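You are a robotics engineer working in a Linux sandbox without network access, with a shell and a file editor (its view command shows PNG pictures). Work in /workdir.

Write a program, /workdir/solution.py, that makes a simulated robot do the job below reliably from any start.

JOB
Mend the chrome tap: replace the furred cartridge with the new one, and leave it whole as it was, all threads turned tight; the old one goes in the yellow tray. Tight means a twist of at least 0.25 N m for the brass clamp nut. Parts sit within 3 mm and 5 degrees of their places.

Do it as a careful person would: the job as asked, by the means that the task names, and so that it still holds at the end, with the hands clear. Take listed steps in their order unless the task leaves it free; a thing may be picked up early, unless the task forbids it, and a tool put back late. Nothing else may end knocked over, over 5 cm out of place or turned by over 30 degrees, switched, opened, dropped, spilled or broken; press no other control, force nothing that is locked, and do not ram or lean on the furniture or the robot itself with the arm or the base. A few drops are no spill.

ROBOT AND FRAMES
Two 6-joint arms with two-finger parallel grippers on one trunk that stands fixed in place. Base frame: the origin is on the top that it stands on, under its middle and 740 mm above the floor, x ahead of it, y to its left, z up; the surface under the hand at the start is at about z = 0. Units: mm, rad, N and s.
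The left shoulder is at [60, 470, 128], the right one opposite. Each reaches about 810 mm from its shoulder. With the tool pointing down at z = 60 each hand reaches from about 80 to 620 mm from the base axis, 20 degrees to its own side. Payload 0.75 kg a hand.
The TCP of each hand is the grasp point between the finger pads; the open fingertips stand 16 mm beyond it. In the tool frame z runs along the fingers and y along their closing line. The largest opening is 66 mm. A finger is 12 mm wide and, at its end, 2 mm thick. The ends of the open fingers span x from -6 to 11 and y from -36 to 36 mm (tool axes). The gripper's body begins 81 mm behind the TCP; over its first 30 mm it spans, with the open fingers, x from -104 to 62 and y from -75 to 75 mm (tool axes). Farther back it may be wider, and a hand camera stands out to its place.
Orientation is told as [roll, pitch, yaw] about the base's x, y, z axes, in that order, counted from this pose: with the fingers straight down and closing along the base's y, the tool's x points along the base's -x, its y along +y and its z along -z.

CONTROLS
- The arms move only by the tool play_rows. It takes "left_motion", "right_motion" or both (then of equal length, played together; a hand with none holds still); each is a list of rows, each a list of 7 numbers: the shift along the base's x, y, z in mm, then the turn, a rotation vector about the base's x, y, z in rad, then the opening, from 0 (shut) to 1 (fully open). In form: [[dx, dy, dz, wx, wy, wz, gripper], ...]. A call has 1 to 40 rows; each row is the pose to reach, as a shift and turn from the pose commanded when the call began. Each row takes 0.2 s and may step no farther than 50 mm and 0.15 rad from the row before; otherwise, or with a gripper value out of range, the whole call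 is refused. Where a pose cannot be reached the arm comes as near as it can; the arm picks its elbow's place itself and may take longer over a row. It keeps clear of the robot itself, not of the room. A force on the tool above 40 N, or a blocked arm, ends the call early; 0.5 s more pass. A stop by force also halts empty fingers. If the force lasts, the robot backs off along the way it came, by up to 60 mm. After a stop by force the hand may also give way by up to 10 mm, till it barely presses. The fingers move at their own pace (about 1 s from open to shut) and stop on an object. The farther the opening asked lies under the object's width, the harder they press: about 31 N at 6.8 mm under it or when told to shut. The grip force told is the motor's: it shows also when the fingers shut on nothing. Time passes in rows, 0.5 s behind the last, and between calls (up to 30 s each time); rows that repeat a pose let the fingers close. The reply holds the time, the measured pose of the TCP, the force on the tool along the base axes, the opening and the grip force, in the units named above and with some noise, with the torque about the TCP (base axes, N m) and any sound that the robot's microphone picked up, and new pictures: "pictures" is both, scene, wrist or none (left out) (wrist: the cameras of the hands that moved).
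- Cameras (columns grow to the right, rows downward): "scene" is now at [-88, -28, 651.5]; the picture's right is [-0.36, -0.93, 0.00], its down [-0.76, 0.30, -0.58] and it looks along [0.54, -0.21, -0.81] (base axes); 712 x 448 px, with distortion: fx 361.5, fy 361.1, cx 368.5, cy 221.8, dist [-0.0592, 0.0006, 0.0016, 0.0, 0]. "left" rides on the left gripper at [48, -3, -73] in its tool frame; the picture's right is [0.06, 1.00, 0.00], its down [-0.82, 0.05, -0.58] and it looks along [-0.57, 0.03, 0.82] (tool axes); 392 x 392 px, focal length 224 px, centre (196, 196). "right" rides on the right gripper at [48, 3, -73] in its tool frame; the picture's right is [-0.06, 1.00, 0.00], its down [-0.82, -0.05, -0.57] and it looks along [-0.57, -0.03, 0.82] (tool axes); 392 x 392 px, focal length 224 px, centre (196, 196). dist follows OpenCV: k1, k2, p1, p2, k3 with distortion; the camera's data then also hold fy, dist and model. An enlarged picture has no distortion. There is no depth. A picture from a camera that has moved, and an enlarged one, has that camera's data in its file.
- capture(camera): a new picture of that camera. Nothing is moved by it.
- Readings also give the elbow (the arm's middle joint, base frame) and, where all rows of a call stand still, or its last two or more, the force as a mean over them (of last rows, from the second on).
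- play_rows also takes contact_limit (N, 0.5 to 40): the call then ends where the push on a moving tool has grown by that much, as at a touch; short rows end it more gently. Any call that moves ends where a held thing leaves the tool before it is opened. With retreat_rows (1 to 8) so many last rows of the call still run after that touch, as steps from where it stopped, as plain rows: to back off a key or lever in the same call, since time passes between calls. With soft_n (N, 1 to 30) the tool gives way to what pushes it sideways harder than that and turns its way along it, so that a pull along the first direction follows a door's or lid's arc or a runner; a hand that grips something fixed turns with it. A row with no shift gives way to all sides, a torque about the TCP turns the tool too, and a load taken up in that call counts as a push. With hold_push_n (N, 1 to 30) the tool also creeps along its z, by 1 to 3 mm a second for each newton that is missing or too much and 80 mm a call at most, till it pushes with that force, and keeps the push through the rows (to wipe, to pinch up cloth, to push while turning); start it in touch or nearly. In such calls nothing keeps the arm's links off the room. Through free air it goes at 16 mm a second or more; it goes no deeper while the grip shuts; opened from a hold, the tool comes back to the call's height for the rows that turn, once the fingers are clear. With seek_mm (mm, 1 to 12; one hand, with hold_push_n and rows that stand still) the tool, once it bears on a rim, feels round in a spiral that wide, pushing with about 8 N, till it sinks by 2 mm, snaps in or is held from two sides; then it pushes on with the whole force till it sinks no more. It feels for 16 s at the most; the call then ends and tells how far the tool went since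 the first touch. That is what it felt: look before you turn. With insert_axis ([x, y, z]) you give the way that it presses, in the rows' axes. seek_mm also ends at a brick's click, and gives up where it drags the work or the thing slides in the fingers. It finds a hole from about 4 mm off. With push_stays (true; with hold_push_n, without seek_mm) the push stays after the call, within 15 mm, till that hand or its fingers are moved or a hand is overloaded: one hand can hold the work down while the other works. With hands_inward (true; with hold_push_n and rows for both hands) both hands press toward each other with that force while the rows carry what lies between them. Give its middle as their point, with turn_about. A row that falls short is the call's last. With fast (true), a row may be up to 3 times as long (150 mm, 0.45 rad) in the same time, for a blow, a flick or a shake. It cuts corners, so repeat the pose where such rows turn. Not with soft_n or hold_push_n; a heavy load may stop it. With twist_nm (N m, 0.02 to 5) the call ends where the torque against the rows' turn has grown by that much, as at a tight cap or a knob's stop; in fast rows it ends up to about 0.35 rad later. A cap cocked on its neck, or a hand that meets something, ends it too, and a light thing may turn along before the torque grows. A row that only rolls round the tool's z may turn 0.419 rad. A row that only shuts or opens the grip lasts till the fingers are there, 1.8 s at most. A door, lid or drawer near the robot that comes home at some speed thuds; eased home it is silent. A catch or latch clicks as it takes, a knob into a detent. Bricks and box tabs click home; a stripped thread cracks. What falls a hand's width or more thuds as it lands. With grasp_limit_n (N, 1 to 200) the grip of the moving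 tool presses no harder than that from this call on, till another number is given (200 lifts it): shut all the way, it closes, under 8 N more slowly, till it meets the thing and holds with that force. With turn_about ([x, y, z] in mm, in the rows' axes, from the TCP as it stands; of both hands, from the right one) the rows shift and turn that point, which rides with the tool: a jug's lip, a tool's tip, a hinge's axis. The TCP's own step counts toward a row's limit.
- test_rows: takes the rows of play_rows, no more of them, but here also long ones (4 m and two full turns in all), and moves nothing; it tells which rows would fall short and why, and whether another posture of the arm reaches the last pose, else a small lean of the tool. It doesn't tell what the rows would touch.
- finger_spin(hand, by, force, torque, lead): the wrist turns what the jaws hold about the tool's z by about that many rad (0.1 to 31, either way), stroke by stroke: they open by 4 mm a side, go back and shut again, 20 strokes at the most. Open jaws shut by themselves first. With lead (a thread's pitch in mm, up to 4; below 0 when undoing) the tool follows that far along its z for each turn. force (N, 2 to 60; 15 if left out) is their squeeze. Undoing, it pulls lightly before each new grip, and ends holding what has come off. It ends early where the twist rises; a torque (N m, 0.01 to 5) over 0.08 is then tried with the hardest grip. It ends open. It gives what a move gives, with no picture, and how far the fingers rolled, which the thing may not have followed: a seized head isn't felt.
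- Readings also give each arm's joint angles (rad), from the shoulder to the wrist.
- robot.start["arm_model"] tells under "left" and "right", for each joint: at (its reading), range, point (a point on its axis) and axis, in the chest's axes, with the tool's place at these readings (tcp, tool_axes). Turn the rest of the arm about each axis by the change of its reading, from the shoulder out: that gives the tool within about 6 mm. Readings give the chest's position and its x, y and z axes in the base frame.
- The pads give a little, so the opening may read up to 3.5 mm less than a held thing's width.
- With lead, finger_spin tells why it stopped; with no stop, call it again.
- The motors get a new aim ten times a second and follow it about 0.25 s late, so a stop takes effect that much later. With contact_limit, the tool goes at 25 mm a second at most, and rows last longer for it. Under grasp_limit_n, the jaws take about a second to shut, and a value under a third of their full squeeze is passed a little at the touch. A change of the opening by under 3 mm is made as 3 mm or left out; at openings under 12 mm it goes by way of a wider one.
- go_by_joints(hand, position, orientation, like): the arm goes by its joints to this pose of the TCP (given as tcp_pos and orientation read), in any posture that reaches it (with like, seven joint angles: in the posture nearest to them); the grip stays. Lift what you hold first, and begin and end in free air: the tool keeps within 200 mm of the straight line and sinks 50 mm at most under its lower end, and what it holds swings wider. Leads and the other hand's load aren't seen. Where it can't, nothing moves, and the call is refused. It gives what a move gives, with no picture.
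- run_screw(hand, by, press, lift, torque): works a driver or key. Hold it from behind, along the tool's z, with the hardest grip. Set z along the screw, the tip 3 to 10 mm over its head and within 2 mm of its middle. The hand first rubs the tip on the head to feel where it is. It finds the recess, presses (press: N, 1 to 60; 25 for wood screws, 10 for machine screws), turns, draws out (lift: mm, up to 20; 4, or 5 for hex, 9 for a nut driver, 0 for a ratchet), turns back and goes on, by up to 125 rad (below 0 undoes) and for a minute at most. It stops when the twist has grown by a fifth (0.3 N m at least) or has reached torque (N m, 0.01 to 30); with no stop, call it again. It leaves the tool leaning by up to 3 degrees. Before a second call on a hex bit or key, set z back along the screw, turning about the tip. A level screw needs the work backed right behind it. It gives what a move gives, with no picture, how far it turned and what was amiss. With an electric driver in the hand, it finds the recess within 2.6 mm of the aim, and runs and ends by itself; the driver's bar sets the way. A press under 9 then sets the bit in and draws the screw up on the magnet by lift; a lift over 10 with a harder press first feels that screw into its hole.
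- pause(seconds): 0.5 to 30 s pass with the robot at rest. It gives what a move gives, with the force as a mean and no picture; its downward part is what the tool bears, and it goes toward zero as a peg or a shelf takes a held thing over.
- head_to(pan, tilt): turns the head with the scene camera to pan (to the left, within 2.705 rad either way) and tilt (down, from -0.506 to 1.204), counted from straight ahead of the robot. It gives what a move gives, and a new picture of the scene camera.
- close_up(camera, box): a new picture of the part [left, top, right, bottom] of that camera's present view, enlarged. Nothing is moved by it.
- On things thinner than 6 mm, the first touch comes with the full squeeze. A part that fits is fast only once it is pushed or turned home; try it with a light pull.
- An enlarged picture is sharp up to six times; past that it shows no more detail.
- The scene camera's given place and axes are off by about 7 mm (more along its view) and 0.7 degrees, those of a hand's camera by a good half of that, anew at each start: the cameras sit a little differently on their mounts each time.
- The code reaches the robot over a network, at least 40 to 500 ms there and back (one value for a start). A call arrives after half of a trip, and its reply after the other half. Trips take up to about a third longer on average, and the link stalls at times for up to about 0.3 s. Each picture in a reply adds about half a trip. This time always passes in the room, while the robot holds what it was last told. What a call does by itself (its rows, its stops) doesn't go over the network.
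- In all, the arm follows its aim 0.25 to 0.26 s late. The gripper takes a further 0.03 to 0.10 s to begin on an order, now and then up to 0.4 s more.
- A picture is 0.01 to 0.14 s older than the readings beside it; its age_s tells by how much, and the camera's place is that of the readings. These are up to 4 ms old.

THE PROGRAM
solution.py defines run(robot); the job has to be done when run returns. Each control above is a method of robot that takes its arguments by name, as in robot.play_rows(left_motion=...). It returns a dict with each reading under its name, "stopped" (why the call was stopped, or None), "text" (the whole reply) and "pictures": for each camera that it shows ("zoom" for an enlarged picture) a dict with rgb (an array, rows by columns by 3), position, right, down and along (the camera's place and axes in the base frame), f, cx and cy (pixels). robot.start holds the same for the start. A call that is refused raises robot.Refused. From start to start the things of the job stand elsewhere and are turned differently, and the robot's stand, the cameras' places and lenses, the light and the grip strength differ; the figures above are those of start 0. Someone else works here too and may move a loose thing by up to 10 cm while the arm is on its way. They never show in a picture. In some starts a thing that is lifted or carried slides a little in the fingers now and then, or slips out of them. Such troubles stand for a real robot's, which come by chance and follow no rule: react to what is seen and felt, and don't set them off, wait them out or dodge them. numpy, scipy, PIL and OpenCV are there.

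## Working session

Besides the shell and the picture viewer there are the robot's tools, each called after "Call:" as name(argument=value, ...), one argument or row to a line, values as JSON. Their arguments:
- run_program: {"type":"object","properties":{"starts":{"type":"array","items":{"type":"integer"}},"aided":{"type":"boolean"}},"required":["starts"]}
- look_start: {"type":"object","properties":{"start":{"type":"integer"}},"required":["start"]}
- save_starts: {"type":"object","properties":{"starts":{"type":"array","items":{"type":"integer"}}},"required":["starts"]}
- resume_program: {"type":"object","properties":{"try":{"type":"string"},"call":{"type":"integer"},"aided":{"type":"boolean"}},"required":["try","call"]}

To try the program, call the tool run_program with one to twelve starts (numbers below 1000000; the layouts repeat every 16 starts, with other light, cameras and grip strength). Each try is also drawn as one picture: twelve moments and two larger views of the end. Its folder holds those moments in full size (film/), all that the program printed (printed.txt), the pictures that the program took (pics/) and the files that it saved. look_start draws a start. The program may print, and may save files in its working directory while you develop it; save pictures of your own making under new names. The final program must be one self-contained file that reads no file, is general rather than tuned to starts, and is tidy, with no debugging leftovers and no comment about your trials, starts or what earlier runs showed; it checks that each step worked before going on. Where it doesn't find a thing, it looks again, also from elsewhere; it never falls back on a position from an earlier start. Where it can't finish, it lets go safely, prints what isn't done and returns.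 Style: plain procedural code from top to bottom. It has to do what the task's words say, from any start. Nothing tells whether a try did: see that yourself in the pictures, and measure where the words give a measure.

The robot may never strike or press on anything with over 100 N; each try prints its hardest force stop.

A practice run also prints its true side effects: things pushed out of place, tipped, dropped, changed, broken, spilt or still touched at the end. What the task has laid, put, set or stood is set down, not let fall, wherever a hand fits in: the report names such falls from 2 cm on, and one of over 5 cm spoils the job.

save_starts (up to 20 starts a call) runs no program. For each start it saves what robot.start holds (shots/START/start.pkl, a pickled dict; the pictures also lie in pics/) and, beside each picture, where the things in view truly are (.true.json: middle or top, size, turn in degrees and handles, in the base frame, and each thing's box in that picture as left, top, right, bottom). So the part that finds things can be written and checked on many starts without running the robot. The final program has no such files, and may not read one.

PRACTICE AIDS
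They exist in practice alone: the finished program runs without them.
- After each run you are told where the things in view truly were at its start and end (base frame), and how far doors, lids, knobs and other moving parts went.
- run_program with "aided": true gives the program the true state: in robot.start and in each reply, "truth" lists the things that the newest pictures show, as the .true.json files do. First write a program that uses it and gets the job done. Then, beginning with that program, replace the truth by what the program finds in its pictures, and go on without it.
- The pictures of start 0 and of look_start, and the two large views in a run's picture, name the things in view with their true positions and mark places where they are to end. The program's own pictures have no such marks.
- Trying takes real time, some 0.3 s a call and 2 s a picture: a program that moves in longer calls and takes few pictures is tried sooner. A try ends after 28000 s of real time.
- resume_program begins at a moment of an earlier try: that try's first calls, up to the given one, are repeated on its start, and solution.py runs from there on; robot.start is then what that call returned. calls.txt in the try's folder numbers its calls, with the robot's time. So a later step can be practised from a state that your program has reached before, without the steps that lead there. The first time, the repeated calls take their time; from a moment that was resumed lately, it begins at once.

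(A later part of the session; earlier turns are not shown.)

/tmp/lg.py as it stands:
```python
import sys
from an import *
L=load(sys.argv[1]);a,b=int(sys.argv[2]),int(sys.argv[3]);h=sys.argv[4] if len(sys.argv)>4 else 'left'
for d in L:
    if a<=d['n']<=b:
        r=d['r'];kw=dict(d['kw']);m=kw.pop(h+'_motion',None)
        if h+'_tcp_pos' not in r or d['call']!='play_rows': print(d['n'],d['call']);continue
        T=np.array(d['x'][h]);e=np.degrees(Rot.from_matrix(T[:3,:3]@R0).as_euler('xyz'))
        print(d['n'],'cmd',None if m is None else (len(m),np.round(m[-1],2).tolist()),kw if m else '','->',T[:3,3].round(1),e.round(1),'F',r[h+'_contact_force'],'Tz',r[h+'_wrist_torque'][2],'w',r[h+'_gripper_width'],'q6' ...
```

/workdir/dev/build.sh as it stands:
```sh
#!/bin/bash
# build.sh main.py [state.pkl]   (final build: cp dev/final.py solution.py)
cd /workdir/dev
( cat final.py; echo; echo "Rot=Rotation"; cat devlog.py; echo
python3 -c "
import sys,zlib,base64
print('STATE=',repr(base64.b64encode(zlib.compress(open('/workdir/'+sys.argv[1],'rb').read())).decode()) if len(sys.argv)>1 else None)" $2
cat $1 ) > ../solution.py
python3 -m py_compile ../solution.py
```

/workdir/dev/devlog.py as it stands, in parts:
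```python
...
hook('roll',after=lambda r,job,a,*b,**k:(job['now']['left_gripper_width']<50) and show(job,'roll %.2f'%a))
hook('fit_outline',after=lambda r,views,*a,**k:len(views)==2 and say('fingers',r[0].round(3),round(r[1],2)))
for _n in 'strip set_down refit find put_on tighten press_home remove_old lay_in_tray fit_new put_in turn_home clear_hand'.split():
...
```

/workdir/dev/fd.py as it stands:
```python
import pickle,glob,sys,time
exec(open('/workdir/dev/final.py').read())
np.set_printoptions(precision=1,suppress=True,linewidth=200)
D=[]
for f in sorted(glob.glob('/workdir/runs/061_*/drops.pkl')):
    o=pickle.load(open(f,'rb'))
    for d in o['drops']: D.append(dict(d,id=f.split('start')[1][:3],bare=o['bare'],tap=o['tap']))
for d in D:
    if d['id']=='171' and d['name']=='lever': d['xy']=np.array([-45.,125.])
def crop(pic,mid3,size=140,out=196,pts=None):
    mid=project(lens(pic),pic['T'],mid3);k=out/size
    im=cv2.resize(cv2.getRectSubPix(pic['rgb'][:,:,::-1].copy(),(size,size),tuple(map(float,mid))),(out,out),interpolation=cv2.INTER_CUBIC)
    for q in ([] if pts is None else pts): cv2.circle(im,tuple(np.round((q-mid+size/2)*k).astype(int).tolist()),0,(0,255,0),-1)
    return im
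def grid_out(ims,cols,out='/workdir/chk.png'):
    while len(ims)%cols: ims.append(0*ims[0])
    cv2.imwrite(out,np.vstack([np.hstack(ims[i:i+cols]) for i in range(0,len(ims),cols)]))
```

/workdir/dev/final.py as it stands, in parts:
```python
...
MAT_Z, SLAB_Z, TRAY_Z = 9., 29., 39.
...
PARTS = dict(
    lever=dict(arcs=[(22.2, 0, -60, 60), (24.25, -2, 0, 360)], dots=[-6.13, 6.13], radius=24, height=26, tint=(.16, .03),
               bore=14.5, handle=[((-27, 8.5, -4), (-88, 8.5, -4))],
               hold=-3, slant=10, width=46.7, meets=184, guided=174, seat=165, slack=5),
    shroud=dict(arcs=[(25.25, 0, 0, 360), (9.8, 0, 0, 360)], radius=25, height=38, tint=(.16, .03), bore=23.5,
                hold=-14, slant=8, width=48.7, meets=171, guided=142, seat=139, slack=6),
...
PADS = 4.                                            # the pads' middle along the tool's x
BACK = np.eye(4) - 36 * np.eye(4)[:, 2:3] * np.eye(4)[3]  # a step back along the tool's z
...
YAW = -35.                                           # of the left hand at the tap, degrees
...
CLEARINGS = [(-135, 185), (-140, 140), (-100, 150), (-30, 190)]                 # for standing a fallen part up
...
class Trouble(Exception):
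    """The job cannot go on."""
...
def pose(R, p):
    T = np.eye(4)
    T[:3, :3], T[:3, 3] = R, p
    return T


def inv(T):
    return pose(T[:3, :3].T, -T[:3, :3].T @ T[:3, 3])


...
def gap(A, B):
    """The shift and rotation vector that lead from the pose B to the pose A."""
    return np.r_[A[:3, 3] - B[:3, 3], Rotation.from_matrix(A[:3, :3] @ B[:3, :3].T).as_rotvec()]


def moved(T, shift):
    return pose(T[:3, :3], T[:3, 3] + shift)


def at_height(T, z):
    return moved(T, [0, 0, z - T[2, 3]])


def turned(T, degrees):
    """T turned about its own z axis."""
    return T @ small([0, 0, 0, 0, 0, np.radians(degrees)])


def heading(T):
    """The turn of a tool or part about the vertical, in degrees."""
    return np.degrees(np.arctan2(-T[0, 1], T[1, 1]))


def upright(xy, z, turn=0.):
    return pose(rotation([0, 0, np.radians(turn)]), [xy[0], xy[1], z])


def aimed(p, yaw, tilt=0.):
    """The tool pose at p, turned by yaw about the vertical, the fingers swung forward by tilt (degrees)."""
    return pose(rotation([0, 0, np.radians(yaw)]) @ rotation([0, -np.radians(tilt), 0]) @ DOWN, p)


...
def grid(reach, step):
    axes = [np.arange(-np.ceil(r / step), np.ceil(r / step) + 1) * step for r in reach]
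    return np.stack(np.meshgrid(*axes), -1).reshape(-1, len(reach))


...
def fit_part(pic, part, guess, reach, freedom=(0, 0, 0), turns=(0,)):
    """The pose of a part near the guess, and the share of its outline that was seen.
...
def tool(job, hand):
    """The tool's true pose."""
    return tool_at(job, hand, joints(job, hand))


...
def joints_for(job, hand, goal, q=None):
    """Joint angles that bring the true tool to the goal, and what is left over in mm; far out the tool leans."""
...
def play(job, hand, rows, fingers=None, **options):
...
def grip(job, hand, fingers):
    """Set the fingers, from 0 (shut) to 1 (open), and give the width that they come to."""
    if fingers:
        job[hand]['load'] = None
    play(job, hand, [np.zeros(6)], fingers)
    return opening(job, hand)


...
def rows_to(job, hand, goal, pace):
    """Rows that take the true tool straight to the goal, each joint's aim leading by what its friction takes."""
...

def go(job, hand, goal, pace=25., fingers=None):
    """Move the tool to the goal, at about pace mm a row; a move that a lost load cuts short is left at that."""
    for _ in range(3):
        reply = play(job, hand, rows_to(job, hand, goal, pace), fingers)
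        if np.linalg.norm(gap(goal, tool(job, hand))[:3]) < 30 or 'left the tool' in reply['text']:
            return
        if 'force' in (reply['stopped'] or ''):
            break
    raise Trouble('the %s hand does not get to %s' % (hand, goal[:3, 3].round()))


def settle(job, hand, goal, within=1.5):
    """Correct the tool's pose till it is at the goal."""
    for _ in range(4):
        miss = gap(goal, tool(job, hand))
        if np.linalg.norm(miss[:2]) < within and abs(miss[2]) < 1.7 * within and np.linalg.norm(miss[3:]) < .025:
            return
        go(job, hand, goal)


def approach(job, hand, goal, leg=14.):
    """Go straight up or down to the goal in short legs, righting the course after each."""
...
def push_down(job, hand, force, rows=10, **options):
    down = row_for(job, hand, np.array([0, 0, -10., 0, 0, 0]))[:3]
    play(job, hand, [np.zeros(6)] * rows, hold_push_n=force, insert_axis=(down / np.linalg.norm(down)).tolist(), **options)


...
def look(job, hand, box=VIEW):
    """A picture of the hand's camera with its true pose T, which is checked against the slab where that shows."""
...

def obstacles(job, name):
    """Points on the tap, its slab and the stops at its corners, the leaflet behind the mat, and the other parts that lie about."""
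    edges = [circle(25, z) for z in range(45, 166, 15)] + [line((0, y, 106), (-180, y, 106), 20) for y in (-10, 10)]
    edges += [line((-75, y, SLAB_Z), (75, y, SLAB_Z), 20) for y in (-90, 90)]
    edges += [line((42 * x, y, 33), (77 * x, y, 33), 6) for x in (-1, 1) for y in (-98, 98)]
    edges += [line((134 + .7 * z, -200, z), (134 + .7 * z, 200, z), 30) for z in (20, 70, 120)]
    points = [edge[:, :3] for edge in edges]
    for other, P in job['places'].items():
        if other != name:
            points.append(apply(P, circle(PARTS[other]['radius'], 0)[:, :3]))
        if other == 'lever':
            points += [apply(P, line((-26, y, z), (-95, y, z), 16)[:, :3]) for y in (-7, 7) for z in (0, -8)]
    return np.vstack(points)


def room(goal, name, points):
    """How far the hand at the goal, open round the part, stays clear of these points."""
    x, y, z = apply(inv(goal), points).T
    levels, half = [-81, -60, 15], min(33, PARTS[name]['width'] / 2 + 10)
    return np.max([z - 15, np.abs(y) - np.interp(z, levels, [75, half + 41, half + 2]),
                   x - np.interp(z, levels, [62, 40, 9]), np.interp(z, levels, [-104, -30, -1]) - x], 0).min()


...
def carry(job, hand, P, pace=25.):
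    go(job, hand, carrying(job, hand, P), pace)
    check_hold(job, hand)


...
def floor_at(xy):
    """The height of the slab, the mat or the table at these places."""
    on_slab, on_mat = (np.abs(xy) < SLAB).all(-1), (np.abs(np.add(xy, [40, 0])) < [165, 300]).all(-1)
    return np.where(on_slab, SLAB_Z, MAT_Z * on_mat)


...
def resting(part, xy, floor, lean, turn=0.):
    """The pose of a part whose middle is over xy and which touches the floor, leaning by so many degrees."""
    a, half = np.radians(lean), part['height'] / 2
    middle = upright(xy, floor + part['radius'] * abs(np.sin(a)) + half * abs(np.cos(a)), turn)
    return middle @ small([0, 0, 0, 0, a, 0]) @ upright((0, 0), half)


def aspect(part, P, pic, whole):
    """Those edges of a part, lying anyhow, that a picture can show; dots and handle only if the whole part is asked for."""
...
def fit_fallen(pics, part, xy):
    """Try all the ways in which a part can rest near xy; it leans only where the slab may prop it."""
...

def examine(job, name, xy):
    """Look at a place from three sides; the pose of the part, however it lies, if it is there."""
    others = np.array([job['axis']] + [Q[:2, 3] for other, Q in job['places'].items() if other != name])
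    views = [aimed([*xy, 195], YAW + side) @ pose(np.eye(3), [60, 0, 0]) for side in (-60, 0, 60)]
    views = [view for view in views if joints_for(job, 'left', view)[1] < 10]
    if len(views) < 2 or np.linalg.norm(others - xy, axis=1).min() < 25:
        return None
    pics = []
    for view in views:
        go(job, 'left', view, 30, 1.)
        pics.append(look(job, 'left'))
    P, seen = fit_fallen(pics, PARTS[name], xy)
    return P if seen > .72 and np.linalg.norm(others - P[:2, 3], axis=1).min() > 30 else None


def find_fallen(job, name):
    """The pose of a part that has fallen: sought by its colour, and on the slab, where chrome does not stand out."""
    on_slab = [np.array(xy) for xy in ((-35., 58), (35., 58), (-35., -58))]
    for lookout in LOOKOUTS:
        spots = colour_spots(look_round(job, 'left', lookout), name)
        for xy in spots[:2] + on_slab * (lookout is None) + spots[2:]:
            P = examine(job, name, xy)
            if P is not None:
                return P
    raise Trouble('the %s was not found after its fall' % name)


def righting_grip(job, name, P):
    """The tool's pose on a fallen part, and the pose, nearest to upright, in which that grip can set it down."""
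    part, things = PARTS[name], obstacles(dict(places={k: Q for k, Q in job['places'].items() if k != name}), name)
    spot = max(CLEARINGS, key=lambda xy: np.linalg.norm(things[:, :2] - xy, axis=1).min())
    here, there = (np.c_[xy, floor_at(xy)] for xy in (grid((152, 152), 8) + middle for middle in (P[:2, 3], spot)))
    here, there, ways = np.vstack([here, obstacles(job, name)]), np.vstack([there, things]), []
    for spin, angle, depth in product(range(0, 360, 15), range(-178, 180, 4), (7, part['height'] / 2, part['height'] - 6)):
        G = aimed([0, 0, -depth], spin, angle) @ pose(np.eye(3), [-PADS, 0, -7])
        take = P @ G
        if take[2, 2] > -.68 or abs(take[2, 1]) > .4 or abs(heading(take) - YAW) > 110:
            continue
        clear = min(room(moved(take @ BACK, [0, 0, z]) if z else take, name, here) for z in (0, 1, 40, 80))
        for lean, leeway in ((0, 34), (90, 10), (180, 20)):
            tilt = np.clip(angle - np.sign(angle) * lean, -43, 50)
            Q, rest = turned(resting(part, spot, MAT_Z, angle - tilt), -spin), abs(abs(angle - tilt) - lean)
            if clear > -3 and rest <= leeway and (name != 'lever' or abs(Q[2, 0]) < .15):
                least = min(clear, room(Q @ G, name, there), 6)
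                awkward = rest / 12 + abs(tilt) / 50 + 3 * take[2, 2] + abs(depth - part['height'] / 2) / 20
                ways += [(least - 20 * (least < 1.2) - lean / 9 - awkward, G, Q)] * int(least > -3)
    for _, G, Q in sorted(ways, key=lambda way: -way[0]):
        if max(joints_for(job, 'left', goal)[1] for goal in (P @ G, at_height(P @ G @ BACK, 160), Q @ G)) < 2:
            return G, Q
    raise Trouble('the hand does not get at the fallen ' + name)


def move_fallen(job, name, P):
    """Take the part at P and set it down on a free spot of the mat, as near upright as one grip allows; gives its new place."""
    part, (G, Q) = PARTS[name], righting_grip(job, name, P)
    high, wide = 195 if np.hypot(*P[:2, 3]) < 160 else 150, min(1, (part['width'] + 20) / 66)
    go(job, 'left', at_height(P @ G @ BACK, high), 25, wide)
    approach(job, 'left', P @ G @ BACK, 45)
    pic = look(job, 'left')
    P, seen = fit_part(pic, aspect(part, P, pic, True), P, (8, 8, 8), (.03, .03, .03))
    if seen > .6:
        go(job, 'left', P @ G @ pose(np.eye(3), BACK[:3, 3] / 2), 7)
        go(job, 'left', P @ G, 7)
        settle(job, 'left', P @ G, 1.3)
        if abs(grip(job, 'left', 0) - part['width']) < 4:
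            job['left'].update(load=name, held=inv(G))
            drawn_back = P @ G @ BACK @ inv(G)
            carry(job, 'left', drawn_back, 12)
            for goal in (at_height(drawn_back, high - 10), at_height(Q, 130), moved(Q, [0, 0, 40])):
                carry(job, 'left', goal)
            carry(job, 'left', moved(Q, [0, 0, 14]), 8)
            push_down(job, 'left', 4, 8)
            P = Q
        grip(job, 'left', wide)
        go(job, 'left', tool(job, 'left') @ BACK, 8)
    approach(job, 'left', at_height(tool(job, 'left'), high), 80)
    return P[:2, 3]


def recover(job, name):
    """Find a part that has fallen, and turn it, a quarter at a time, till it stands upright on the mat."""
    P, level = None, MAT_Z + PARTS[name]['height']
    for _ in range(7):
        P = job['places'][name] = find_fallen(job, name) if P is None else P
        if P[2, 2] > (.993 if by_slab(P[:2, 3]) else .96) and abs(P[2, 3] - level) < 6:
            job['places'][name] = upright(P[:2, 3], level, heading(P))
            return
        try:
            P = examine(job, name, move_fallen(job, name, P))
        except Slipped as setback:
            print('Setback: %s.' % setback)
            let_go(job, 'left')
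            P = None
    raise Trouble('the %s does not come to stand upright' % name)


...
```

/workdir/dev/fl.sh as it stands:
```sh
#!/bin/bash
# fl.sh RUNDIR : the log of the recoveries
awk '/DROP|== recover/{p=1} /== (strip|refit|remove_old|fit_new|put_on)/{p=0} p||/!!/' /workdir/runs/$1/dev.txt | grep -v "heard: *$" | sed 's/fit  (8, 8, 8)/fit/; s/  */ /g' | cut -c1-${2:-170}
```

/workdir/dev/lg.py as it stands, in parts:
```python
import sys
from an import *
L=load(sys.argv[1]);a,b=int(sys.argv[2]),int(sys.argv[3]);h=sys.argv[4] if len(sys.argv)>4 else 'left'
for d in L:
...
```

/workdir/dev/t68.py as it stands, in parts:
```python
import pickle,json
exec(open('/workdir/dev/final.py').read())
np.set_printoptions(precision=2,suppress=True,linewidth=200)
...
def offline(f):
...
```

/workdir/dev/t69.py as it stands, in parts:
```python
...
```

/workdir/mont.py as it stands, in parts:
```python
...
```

```bash
cd /workdir; grep -a "^\(20[0-9]\|91[0-9]\) " runs/063_start183/dev.txt | cut -c1-140 | grep "fit\|plan"; grep -a "^66[0-9] " runs/063_start188/dev.txt | grep " fit" | cut -c1-140; cd dev; python3 lg.py 063_start183 203 211 | cut -c1-200;  python3 lg.py 063_start183 910 918 | cut -c1-200; python3 lg.py 063_start188 658 668 | cut -c1-200; ls ../runs/063_start188/p6[56]* ../runs/063_start183/p{20,91}*
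```

```text
200   plan pick yaw 2 tilt -39 d 13 -> [-134.  185.] tilt 50 lean 4
205   fit  (8, 8, 8) [-125.3  177.5   25.7] lean [57.2  0.9] yaw -173 seen 0.80 | T  [390, 40, 120] y-90 t0  [257, 186, 27] y91 t90
912   fit  (8, 8, 8) [-122.9  188.    31.3] lean [57.2  0.7] yaw 177 seen 0.77 | T  [389, 41, 120] y-90 t0  [254, 260, 27] y90 t90
660   fit  (8, 8, 8) [-121.2  189.7   26. ] lean [57.2  0.2] yaw -162 seen 0.77 | T  [289, 41, 120] y-93 t0  [152, 260, 27] y91 t90
203 cmd (7, [0.18, 0.02, -45.02, 0.0, -0.01, -0.0, 1.0]) {} -> [-106.4  193.1   60.1] [-23.9  32.7 -11.5] F [2.2, -0.9, 4.5] Tz -0.16 w 66.0 q6 0.168 
204 pause
205 close_up
206 cmd (7, [-13.25, -14.79, -16.84, 0.24, 0.08, -0.04, 1.0]) {} -> [-117.3  181.4   44.3] [-8.7 38.3 -4.3] F [-5.8, 7.5, 8.4] Tz 0.09 w 65.8 q6 0.4 
207 cmd (3, [-12.73, -4.54, -16.41, 0.01, -0.0, 0.01, 1.0]) {} -> [-117.9  177.5   42.4] [-10.5  37.2  -5.4] F [9.6, 7.1, 35.3] Tz -0.21 w 65.0 q6 0.38 
208 cmd (1, [-12.9, -0.02, -13.38, 0.04, 0.02, 0.0, 1.0]) {} -> [-118.3  177.4   42.7] [-10.8  37.3  -5.4] F [-2.3, 2.3, 3.5] Tz 0.1 w 66.0 q6 0.379 stopped in row 1 (left hand): the force on the tool
209 cmd (1, [-12.34, 0.19, -14.65, 0.05, 0.02, 0.0, 1.0]) {} -> [-118.6  177.4   42.2] [-11.   36.6  -5.3] F [10.3, 1.5, 22.0] Tz -0.14 w 66.0 q6 0.377 
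210 cmd (1, [-12.27, 0.06, -13.2, 0.05, 0.03, -0.01, 1.0]) {} -> [-118.8  177.6   42.5] [-11.2  36.7  -5.1] F [-3.0, 2.1, 2.0] Tz 0.09 w 66.0 q6 0.377 stopped in row 1 (left hand): the force on the to
211 cmd (1, [-12.8, 0.27, -14.79, 0.05, 0.03, -0.01, 1.0]) {} -> [-118.8  177.4   42.1] [-11.2  36.7  -5.1] F [7.4, 3.1, 24.1] Tz -0.05 w 66.0 q6 0.377 
910 cmd (6, [0.34, 0.4, -43.24, 0.01, -0.0, 0.0, 1.0]) {} -> [-117.8  178.4   63.6] [21.4 24.6 12.2] F [2.0, 0.2, 4.0] Tz -0.02 w 66.0 q6 0.901 
911 pause
912 close_up
913 cmd (20, [-1.86, 16.13, -4.32, -0.75, -0.01, -0.01, 1.0]) {} -> [-124.7  196.3   58.8] [-26.2  28.5  -9.3] F [4.1, 1.8, 15.5] Tz -0.28 w 65.8 q6 0.127 
914 cmd (4, [-10.94, -6.92, -23.21, 0.0, -0.01, -0.03, 1.0]) {} -> [-124.   196.4   59. ] [-26.2  28.5  -7.7] F [-1.7, 0.5, 2.1] Tz 0.12 w 65.8 q6 0.14 stopped in row 4 (left hand): the force on the t
915 cmd (2, [-11.81, -7.09, -26.43, 0.01, -0.01, -0.06, 1.0]) {} -> [-123.5  196.2   58.6] [-25.7  28.8  -6.5] F [0.4, 1.0, 4.4] Tz 0.05 w 66.0 q6 0.159 stopped in row 2 (left hand): the force on the 
916 cmd (2, [-10.79, -7.29, -24.57, -0.0, -0.02, -0.07, 1.0]) {} -> [-123.5  196.1   58.6] [-25.7  28.8  -6.2] F [-2.2, -0.3, -0.7] Tz 0.06 w 66.0 q6 0.161 stopped in row 2 (left hand): the force on t
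917 cmd (2, [-14.24, -6.38, -28.09, 0.0, -0.01, -0.08, 1.0]) {} -> [-123.3  196.1   58.4] [-25.4  29.   -5.7] F [-2.9, 0.6, 0.1] Tz 0.07 w 66.0 q6 0.169 stopped in row 2 (left hand): the force on the 
918 cmd (2, [-14.03, -6.41, -27.22, -0.01, -0.01, -0.09, 1.0]) {} -> [-123.3  196.2   58.2] [-25.3  29.1  -5.4] F [-2.5, 2.2, 4.2] Tz 0.01 w 65.8 q6 0.173 stopped in row 2 (left hand): the force on th
658 cmd (6, [-1.55, 1.35, -39.26, -0.0, -0.0, 0.0, 1.0]) {} -> [-132.8  183.4   71.2] [8.7 6.8 1.4] F [0.2, -1.7, 3.2] Tz -0.04 w 65.9 q6 1.176 
659 pause
660 close_up
661 cmd (3, [-1.62, 3.16, -22.5, -0.0, -0.02, -0.0, 1.0]) {} -> [-135.   186.7   48.2] [8.2 5.8 1.5] F [0.8, -0.9, 3.6] Tz 0.01 w 65.9 q6 1.19 
662 cmd (3, [-2.09, 3.02, -18.07, 0.0, -0.0, -0.01, 1.0]) {} -> [-136.5  189.1   35.7] [8.3 5.2 2.1] F [0.3, 0.0, 26.2] Tz 0.11 w 65.9 q6 1.213 
663 cmd (1, [0.11, -0.21, -3.94, -0.0, 0.01, -0.01, 1.0]) {} -> [-136.4  189.1   35.7] [8.3 5.  2.3] F [-0.7, 1.7, 3.3] Tz 0.09 w 65.9 q6 1.218 stopped in row 1 (left hand): the force on the tool pass
664 cmd (1, [-0.09, -0.43, -4.47, -0.0, 0.01, -0.02, 1.0]) {} -> [-136.6  189.    35.8] [8.  5.5 2.2] F [-2.4, 3.9, 18.8] Tz 0.1 w 65.9 q6 1.206 
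665 cmd (1, [0.04, -0.23, -4.04, 0.0, 0.0, -0.02, 1.0]) {} -> [-136.4  188.9   35.8] [8.  5.4 2.2] F [-3.1, 4.0, 35.7] Tz 0.22 w 66.2 q6 1.204 
666 cmd (1, [-0.06, -0.14, -4.04, 0.0, 0.0, -0.02, 1.0]) {} -> [-136.5  188.9   35.9] [8.  5.4 2.2] F [0.0, 1.3, 3.0] Tz 0.07 w 65.9 q6 1.208 stopped in row 1 (left hand): the force on the tool passed
667 cmd (1, [0.0, 0.0, 0.0, 0.0, 0.0, 0.0, 0.0]) {} -> [-135.9  186.3   39.7] [7.2 5.4 2.5] F [-0.3, 0.7, 11.3] Tz 0.05 w 46.1 q6 1.208 
668 cmd (3, [5.03, -6.74, 37.28, -0.01, -0.01, -0.02, 0.0]) {} -> [-132.7  184.    67.2] [7.9 5.4 0.9] F [1.5, -1.8, -8.2] Tz 0.08 w 46.1 q6 1.19 
../runs/063_start183/p200_zoom.png
../runs/063_start183/p205_zoom.png
../runs/063_start183/p912_zoom.png
../runs/063_start188/p652_zoom.png
../runs/063_start188/p655_zoom.png
../runs/063_start188/p660_zoom.png
```

```bash
cd /workdir; python3 mont.py chk.png 4 380 runs/063_start183/p200_zoom.png runs/063_start183/p205_zoom.png runs/063_start183/p912_zoom.png runs/063_start188/p660_zoom.png
```

```text
(no output)
```

View /workdir/chk.png

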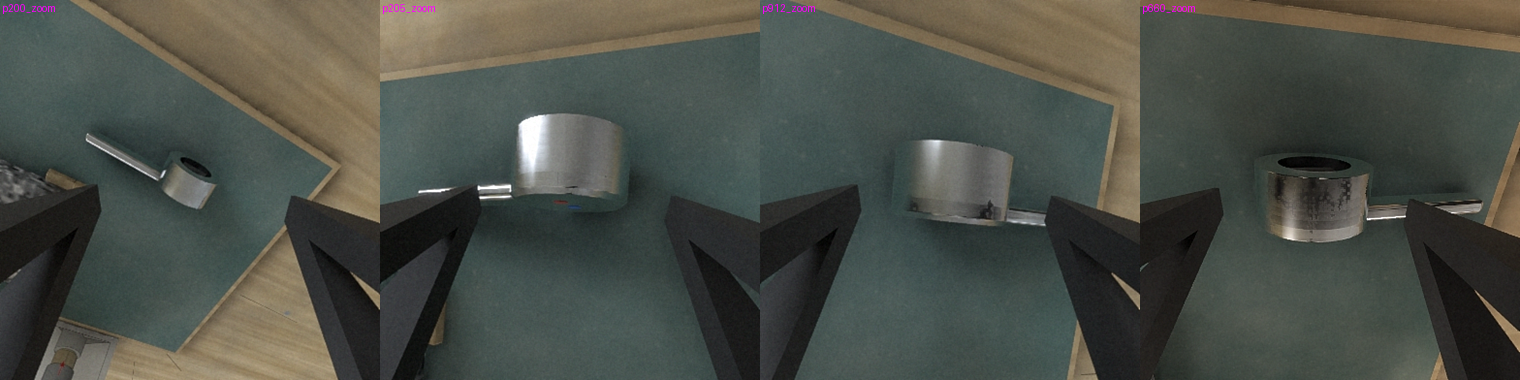

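```bash
cd /workdir/dev; python3 - <<'E'
s=open('final.py').read()
def rep(a,b,n=1):
    global s
    assert s.count(a)==n,(a,s.count(a));s=s.replace(a,b)
import re
s=re.sub(r"CLEARINGS = .*\n","CLEARING = (-135, 185)                               # a fallen part is stood up here, or as near as there is room\n",s)
rep("""    spot = max(CLEARINGS, key=lambda xy: np.linalg.norm(things[:, :2] - xy, axis=1).min())
""","""    spot = max(grid((120, 70), 10) + [-45, 185],
               key=lambda xy: min(np.linalg.norm(things[:, :2] - xy, axis=1).min(), 85) - np.linalg.norm(xy - CLEARING) / 12)
""")
rep("awkward = rest / 12 + abs(tilt) / 50 + 3 * take[2, 2] + abs(depth - part['height'] / 2) / 20",
    "awkward = rest / 12 + abs(tilt) / 50 + 3 * take[2, 2] + 8 * abs(take[2, 1]) + abs(2 * depth - part['height']) / 40")
rep("def go(job, hand, goal, pace=25., fingers=None):","def go(job, hand, goal, pace=25., fingers=None, **options):")
rep("reply = play(job, hand, rows_to(job, hand, goal, pace), fingers)","reply = play(job, hand, rows_to(job, hand, goal, pace), fingers, **options)")
rep("def settle(job, hand, goal, within=1.5):","def settle(job, hand, goal, within=1.5, **options):")
rep("""            return
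        go(job, hand, goal)
""","""            return
        go(job, hand, goal, **options)
""")
a=s.index("def move_fallen");b=s.index("def recover(")
s=s[:a]+'''def move_fallen(job, name, P):
    """Take the part at P and set it down on a free spot of the mat, as near upright as one grip allows; gives its place."""
    part, (G, Q) = PARTS[name], righting_grip(job, name, P)
    high, wide = np.interp(min(P[1, 3], Q[1, 3]), [90, 170], [190, 100]), min(1, (part['width'] + 20) / 66)
    go(job, 'left', at_height(P @ G @ BACK, high + 10), 25, wide)
    approach(job, 'left', P @ G @ BACK, 45)
    pic = look(job, 'left')
    shown, seen = fit_part(pic, aspect(part, P, pic, True), P, (8, 8, 8))
    sight, shift = gap(shown, pic['T'])[:3], gap(shown, P)[:3]
    P = moved(P, shift - sight * shift[2] / min(sight[2], -60))
    if seen > .55:
        go(job, 'left', moved(P @ G, gap(P @ G @ BACK, P @ G)[:3] / 2), 7)
        settle(job, 'left', P @ G, 1.3, contact_limit=15)
        if abs(grip(job, 'left', 0) - part['width']) < 4:
            job['left'].update(load=name, held=inv(G))
            drawn_back = P @ G @ BACK @ inv(G)
            for goal, pace in ((drawn_back, 12), (at_height(drawn_back, high), 25), (at_height(Q, high), 25),
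                               (moved(Q, [0, 0, 40]), 20), (moved(Q, [0, 0, 14]), 8)):
                carry(job, 'left', goal, pace)
            push_down(job, 'left', 4, 8)
            P = Q
        grip(job, 'left', wide)
        go(job, 'left', tool(job, 'left') @ BACK, 8)
    approach(job, 'left', at_height(tool(job, 'left'), high + 10), 80)
    return P[:2, 3]


'''+s[b:]
a=s.index("def examine");b=s.index("def find_fallen")
s=s[:a]+'''def examine(job, name, xy):
    """Look at a place from three sides; the pose of the part, however it lies, if it is there."""
    def vacant(place):
        apart = [np.linalg.norm(Q[:2, 3] - place) for other, Q in job['places'].items() if other != name]
        return np.hypot(*place) > 44 and min(apart, default=np.inf) > 25

    views = [aimed([*xy, 195], YAW + side) @ pose(np.eye(3), [60, 0, 0]) for side in (-60, 0, 60)]
    views, pics = [view for view in views if joints_for(job, 'left', view)[1] < 10], []
    if len(views) < 2 or not vacant(xy):
        return None
    for view in views:
        go(job, 'left', view, 30, 1.)
        pics.append(look(job, 'left'))
    P, seen = fit_fallen(pics, PARTS[name], xy)
    return P if seen > .72 and vacant(P[:2, 3] - P[:2, 2] * PARTS[name]['height'] / 2) else None


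'''+s[b:]
open('final.py','w').write(s)
E
cat > t70.py <<'E'
import sys,time
exec(open('t68.py').read().split("if __name__")[0])
from multiprocessing import Pool
jobs=[offline(sorted(glob.glob('/workdir/runs/061_start%d/state*'%s))[-1]) for s in (170,172,181)]
def one(seed):
    rg=np.random.default_rng(seed);job=jobs[seed%3];mode=seed%4
    pl=dict(lever=upright((-95,235),35),shroud=upright((0,235),47))
    if mode==1: pl['lever']=upright((-135,185),35,rg.choice([45,-135,90]))
    if mode==2: pl['lever']=upright(rg.uniform([-170,150],[-60,280]),35)
    if mode==3: pl['shroud']=upright(rg.uniform([-30,140],[80,280]),47)
    job['places']=pl;part=PARTS['nut']
    while True:
        xy=rg.uniform([-160,110],[60,260])
        if np.linalg.norm(obstacles(job,'nut')[:,:2]-xy,axis=1).min()>23: break
    P=resting(part,xy,9,rg.choice([90,180]),rg.uniform(0,360));out=[]
    for i in range(4):
        job['places']['nut']=P
        if P[2,2]>.99: return mode,len(out),out
        try: G,Q=righting_grip(job,'nut',P)
        except Trouble as e: return mode,-1,out+[xy.round()]
        out.append((Q[:2,3].round().tolist(),round(np.degrees(np.arccos(np.clip(Q[2,2],-1,1))))))
        a=np.degrees(np.arccos(np.clip(Q[2,2],-1,1)));P=resting(part,Q[:2,3],9,round(a/90)*90,np.degrees(np.arctan2(Q[1,2],Q[0,2])))
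    return mode,9,out
with Pool(2) as p: R=p.map(one,range(80),1)
for m in range(4): print(m,[r[1] for r in R if r[0]==m])
for r in R:
    if r[1] in(9,-1): print(r)
E
time python3 t70.py
```

```text
0 [1, 2, 2, 2, 2, 2, 2, 9, 9, 9, 2, 2, 3, 1, 9, 1, 9, 9, 9, 1]
1 [9, 3, 9, 3, 3, 2, 9, 9, 9, 3, 9, 3, 1, 1, 3, 1, 9, 3, 1, 3]
2 [2, 9, 2, 2, 2, 1, 2, 9, 1, 2, 2, -1, 2, 2, 2, 1, 2, -1, 2, 9]
3 [2, 1, 1, 2, 2, 1, 1, 1, 1, 2, 2, 9, 2, 2, 1, 1, 2, 2, 2, 9]
(1, 9, [([75.0, 175.0], 180), ([75.0, 175.0], 180), ([75.0, 175.0], 180), ([75.0, 175.0], 180)])
(2, 9, [([-178.0, 115.0], 90), ([-178.0, 115.0], 90), ([-178.0, 115.0], 90), ([-178.0, 115.0], 90)])
(1, 9, [([75.0, 175.0], 180), ([75.0, 175.0], 180), ([75.0, 175.0], 180), ([75.0, 175.0], 180)])
(1, 9, [([62.0, 175.0], 90), ([62.0, 175.0], 90), ([62.0, 175.0], 90), ([62.0, 175.0], 90)])
(0, 9, [([-168.0, 135.0], 90), ([-168.0, 135.0], 90), ([-168.0, 135.0], 90), ([-168.0, 135.0], 90)])
(1, 9, [([-98.0, 255.0], 90), ([-98.0, 255.0], 90), ([-98.0, 255.0], 90), ([-98.0, 255.0], 90)])
(2, 9, [([-178.0, 115.0], 90), ([-178.0, 115.0], 90), ([-178.0, 115.0], 90), ([-178.0, 115.0], 90)])
(0, 9, [([-168.0, 135.0], 90), ([-168.0, 135.0], 90), ([-168.0, 135.0], 90), ([-168.0, 135.0], 90)])
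(1, 9, [([-98.0, 255.0], 90), ([-98.0, 255.0], 90), ([-98.0, 255.0], 90), ([-98.0, 255.0], 90)])
(0, 9, [([-168.0, 135.0], 90), ([-168.0, 135.0], 90), ([-168.0, 135.0], 90), ([-168.0, 135.0], 90)])
(1, 9, [([75.0, 175.0], 180), ([75.0, 175.0], 180), ([75.0, 175.0], 180), ([75.0, 175.0], 180)])
(2, -1, [array([-100.,  203.])])
(3, 9, [([-168.0, 135.0], 90), ([-168.0, 135.0], 90), ([-168.0, 135.0], 90), ([-168.0, 135.0], 90)])
(0, 9, [([-168.0, 135.0], 90), ([-168.0, 135.0], 90), ([-168.0, 135.0], 90), ([-168.0, 135.0], 90)])
(0, 9, [([-168.0, 135.0], 90), ([-168.0, 135.0], 90), ([-168.0, 135.0], 90), ([-168.0, 135.0], 90)])
(1, 9, [([-98.0, 255.0], 90), ([-98.0, 255.0], 90), ([-98.0, 255.0], 90), ([-98.0, 255.0], 90)])
(0, 9, [([-168.0, 135.0], 90), ([-168.0, 135.0], 90), ([-168.0, 135.0], 90), ([-168.0, 135.0], 90)])
(2, -1, [array([  3., 179.])])
(0, 9, [([-168.0, 135.0], 90), ([-168.0, 135.0], 90), ([-168.0, 135.0], 90), ([-168.0, 135.0], 90)])
(2, 9, [([-158.0, 155.0], 90), ([-158.0, 155.0], 90), ([-158.0, 155.0], 90), ([-158.0, 155.0], 90)])
(3, 9, [([-168.0, 135.0], 90), ([-168.0, 135.0], 90), ([-168.0, 135.0], 90), ([-168.0, 135.0], 90)])
real	0m41.387s
user	1m20.538s
sys	0m0.115s
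```

```bash
cd /workdir/dev; python3 - <<'E'
s=open('final.py').read()
a=s.index("def righting_grip");b=s.index("def move_fallen")
s=s[:a]+'''def with_floor(points, xy):
    """These points, and more on the floor round xy."""
    near = grid((152, 152), 8) + xy
    return np.vstack([points, np.c_[near, floor_at(near)]])


def cramped(clearance):
    """What it counts against a pose that the hand has only so much room."""
    return np.inf if clearance < -3 else max(6 - clearance, 0) + 20 * (clearance < 1.2)


def ways_to_take(name, P, G, points):
    """The turns about the part's axis at which the grip G gets at the part at P, each with what counts against it."""
    for spin in range(0, 360, 15):
        T = turned(P, spin) @ G
        if T[2, 2] < -.68 and abs(T[2, 1]) < .4 and abs(heading(T) - YAW) < 110:
            way_in = [T] + [moved(T @ BACK, [0, 0, z]) for z in (0, 40, 80)]
            yield cramped(min(room(goal, name, points) for goal in way_in)) + 3 * T[2, 2] + 8 * abs(T[2, 1]), spin


def ways_to_put(name, angle, G, spot, points):
    """For a part gripped at this angle to its axis: the best pose to let go of it so that it stands, lies, or stands on its head."""
    best = {}
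    for yaw, tilt in product((0, 35, -125), range(-42, 51, 4)):
        quarters = round(abs(angle - tilt) / 90)
        askew = abs(abs(angle - tilt) - 90 * quarters)
        if askew <= (34, 10, 20)[quarters] and (yaw > -90 or tilt > -10):
            Q = resting(PARTS[name], spot, MAT_Z, angle - tilt, yaw)
            cost = cramped(room(Q @ G, name, points)) + 10 * quarters + askew / 12 + abs(tilt) / 50 + (yaw != 0)
            if cost < best.get(quarters, [np.inf])[0]:
                best[quarters] = cost, Q
    return best.values()


def righting_grip(job, name, P):
    """The tool's pose on a fallen part, and the pose, nearest to upright, in which that grip can set it down."""
    height, others = PARTS[name]['height'], obstacles({other: Q for other, Q in job['places'].items() if other != name})
    spot = max(grid((100, 60), 10) + [-45, 195],
               key=lambda xy: min(np.linalg.norm(others[:, :2] - xy, axis=1).min(), 80) - np.linalg.norm(xy - CLEARING) / 12)
    here, there, ways = with_floor(obstacles(job['places'], name), P[:2, 3]), with_floor(others, spot), []
    for angle, depth in product(range(-178, 180, 4), (7, height / 2, height - 6)):
        G = aimed([0, 0, -depth], 0, angle) @ pose(np.eye(3), [-PADS, 0, -7])
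        takes = [(cost, spin) for cost, spin in ways_to_take(name, P, G, here) if cost < np.inf]
        for (first, spin), (second, Q) in product(takes, ways_to_put(name, angle, G, spot, there) if takes else []):
            if name != 'lever' or abs(turned(Q, -spin)[2, 0]) < .15:
                ways.append((first + second + abs(2 * depth - height) / 40, upright((0, 0), 0, spin) @ G, turned(Q, -spin)))
    for _, G, Q in sorted(ways, key=lambda way: way[0]):
        if all(joints_for(job, 'left', goal)[1] < 2 for goal in (P @ G, at_height(P @ G @ BACK, 160), Q @ G)):
            return G, Q
    raise Trouble('the hand does not get at the fallen ' + name)


'''+s[b:]
s=s.replace("def obstacles(job, name):","def obstacles(places, name=None):").replace("    for other, P in job['places'].items():\n        if other != name:","    for other, P in places.items():\n        if other != name:").replace("obstacles(job, name)","obstacles(job['places'], name)")
open('final.py','w').write(s)
E
sed -i "s/obstacles(job,'nut')/obstacles(pl)/" t70.py; time python3 t70.py; python3 t69.py 2>/dev/null | grep "lever" | cut -c1-250
```

```text
multiprocessing.pool.RemoteTraceback: 
"""
Traceback (most recent call last):
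  File "/workdir/dev/t70.py", line 19, in one
    try: G,Q=righting_grip(job,'nut',P)
             ~~~~~~~~~~~~~^^^^^^^^^^^^^
  File "<string>", line 1254, in righting_grip
  File "<string>", line 1237, in ways_to_put
IndexError: tuple index out of range
"""

The above exception was the direct cause of the following exception:

Traceback (most recent call last):
  File "/workdir/dev/t70.py", line 24, in <module>
    with Pool(2) as p: R=p.map(one,range(80),1)
                         ~~~~~^^^^^^^^^^^^^^^^^
IndexError: tuple index out of range

real	0m7.985s
user	0m15.215s
sys	0m0.072s
```

```bash
cd /workdir/dev; python3 - <<'E'
s=open('final.py').read()
s=s.replace("quarters = round(abs(angle - tilt) / 90)","quarters = min(round(abs(angle - tilt) / 90), 2)")
open('final.py','w').write(s)
E
time python3 t70.py; python3 t69.py 2>/dev/null | grep "lever" | cut -c1-250
```

```text
0 [1, 2, 2, 2, 2, 2, 2, 1, 2, 1, 2, 2, 3, 1, 2, 1, 1, 1, 1, 1]
1 [2, 2, 2, 2, 2, 2, 2, 1, 1, 2, 2, 2, 1, 1, 2, 2, 1, 2, 1, 2]
2 [2, 1, 2, 2, 2, 1, 2, 2, 1, 2, 2, -1, 2, 2, 2, 1, 2, -1, 2, 1]
3 [2, 1, 1, 2, 2, 1, 1, 1, 1, 2, 2, 1, 2, 2, 1, 1, 2, 2, 2, 1]
(2, -1, [array([-100.,  203.])])
(2, -1, [array([  3., 179.])])
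170 lever 180 [pick yaw 48 tilt -38 d 20 -> [-122.  185.] tilt 50 lean 92] [pick yaw 0 tilt -17 d 20 -> [-128.  185.] tilt 50 lean 32] 1s
171 lever 90 [pick yaw -52 tilt 47 d 20 -> [-122.  185.] tilt 46 lean 92] [pick yaw -0 tilt -17 d 20 -> [-128.  185.] tilt 50 lean 32] 1s
172 lever 10 [pick yaw -56 tilt 12 d 7 -> [-135.  185.] tilt 2 lean 0] 1s
173 lever 0 0s
174 lever 25 [pick yaw -72 tilt 13 d 7 -> [-135.  185.] tilt -14 lean 0] 1s
175 lever 13 [pick yaw -135 tilt -13 d 7 -> [-135.  185.] tilt -2 lean 0] 1s
176 lever 0 0s
177 lever 180 [pick yaw -54 tilt 47 d 20 -> [-148.  185.] tilt -42 lean 92] [pick yaw 0 tilt 22 d 20 -> [-142.  185.] tilt -42 lean 32] 1s
178 lever 0 [pick yaw 46 tilt -35 d 7 -> [-135.  185.] tilt -34 lean 0] 0s
179 lever 14 [pick yaw -140 tilt 19 d 7 -> [-135.  185.] tilt 10 lean 0] 1s
180 lever 180 [pick yaw 4 tilt 42 d 20 -> [-148.  185.] tilt -42 lean 96] [pick yaw -0 tilt 22 d 20 -> [-142.  185.] tilt -42 lean 32] 1s
181 lever 180 [pick yaw -81 tilt 43 d 20 -> [-148.  185.] tilt -42 lean 96] [pick yaw 0 tilt 22 d 20 -> [-142.  185.] tilt -42 lean 32] 1s
real	0m26.388s
user	0m51.938s
sys	0m0.083s
```

```bash
cd /workdir/dev; sed -i "s/hook('fit_outline',after=lambda r,views,\*a,\*\*k:len(views)==2 and/hook('fit_outline',after=lambda r,views,*a,**k:JOB['robot'].n<60 and len(views)==2 and/" devlog.py; python3 lint.py; ./build.sh m2.py; cp final.py old/final_v58b.py
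```

```text
unused []
1697 lines, longest [(126, 28), (127, 576), (129, 634), (129, 788), (131, 955), (133, 1232)]
```

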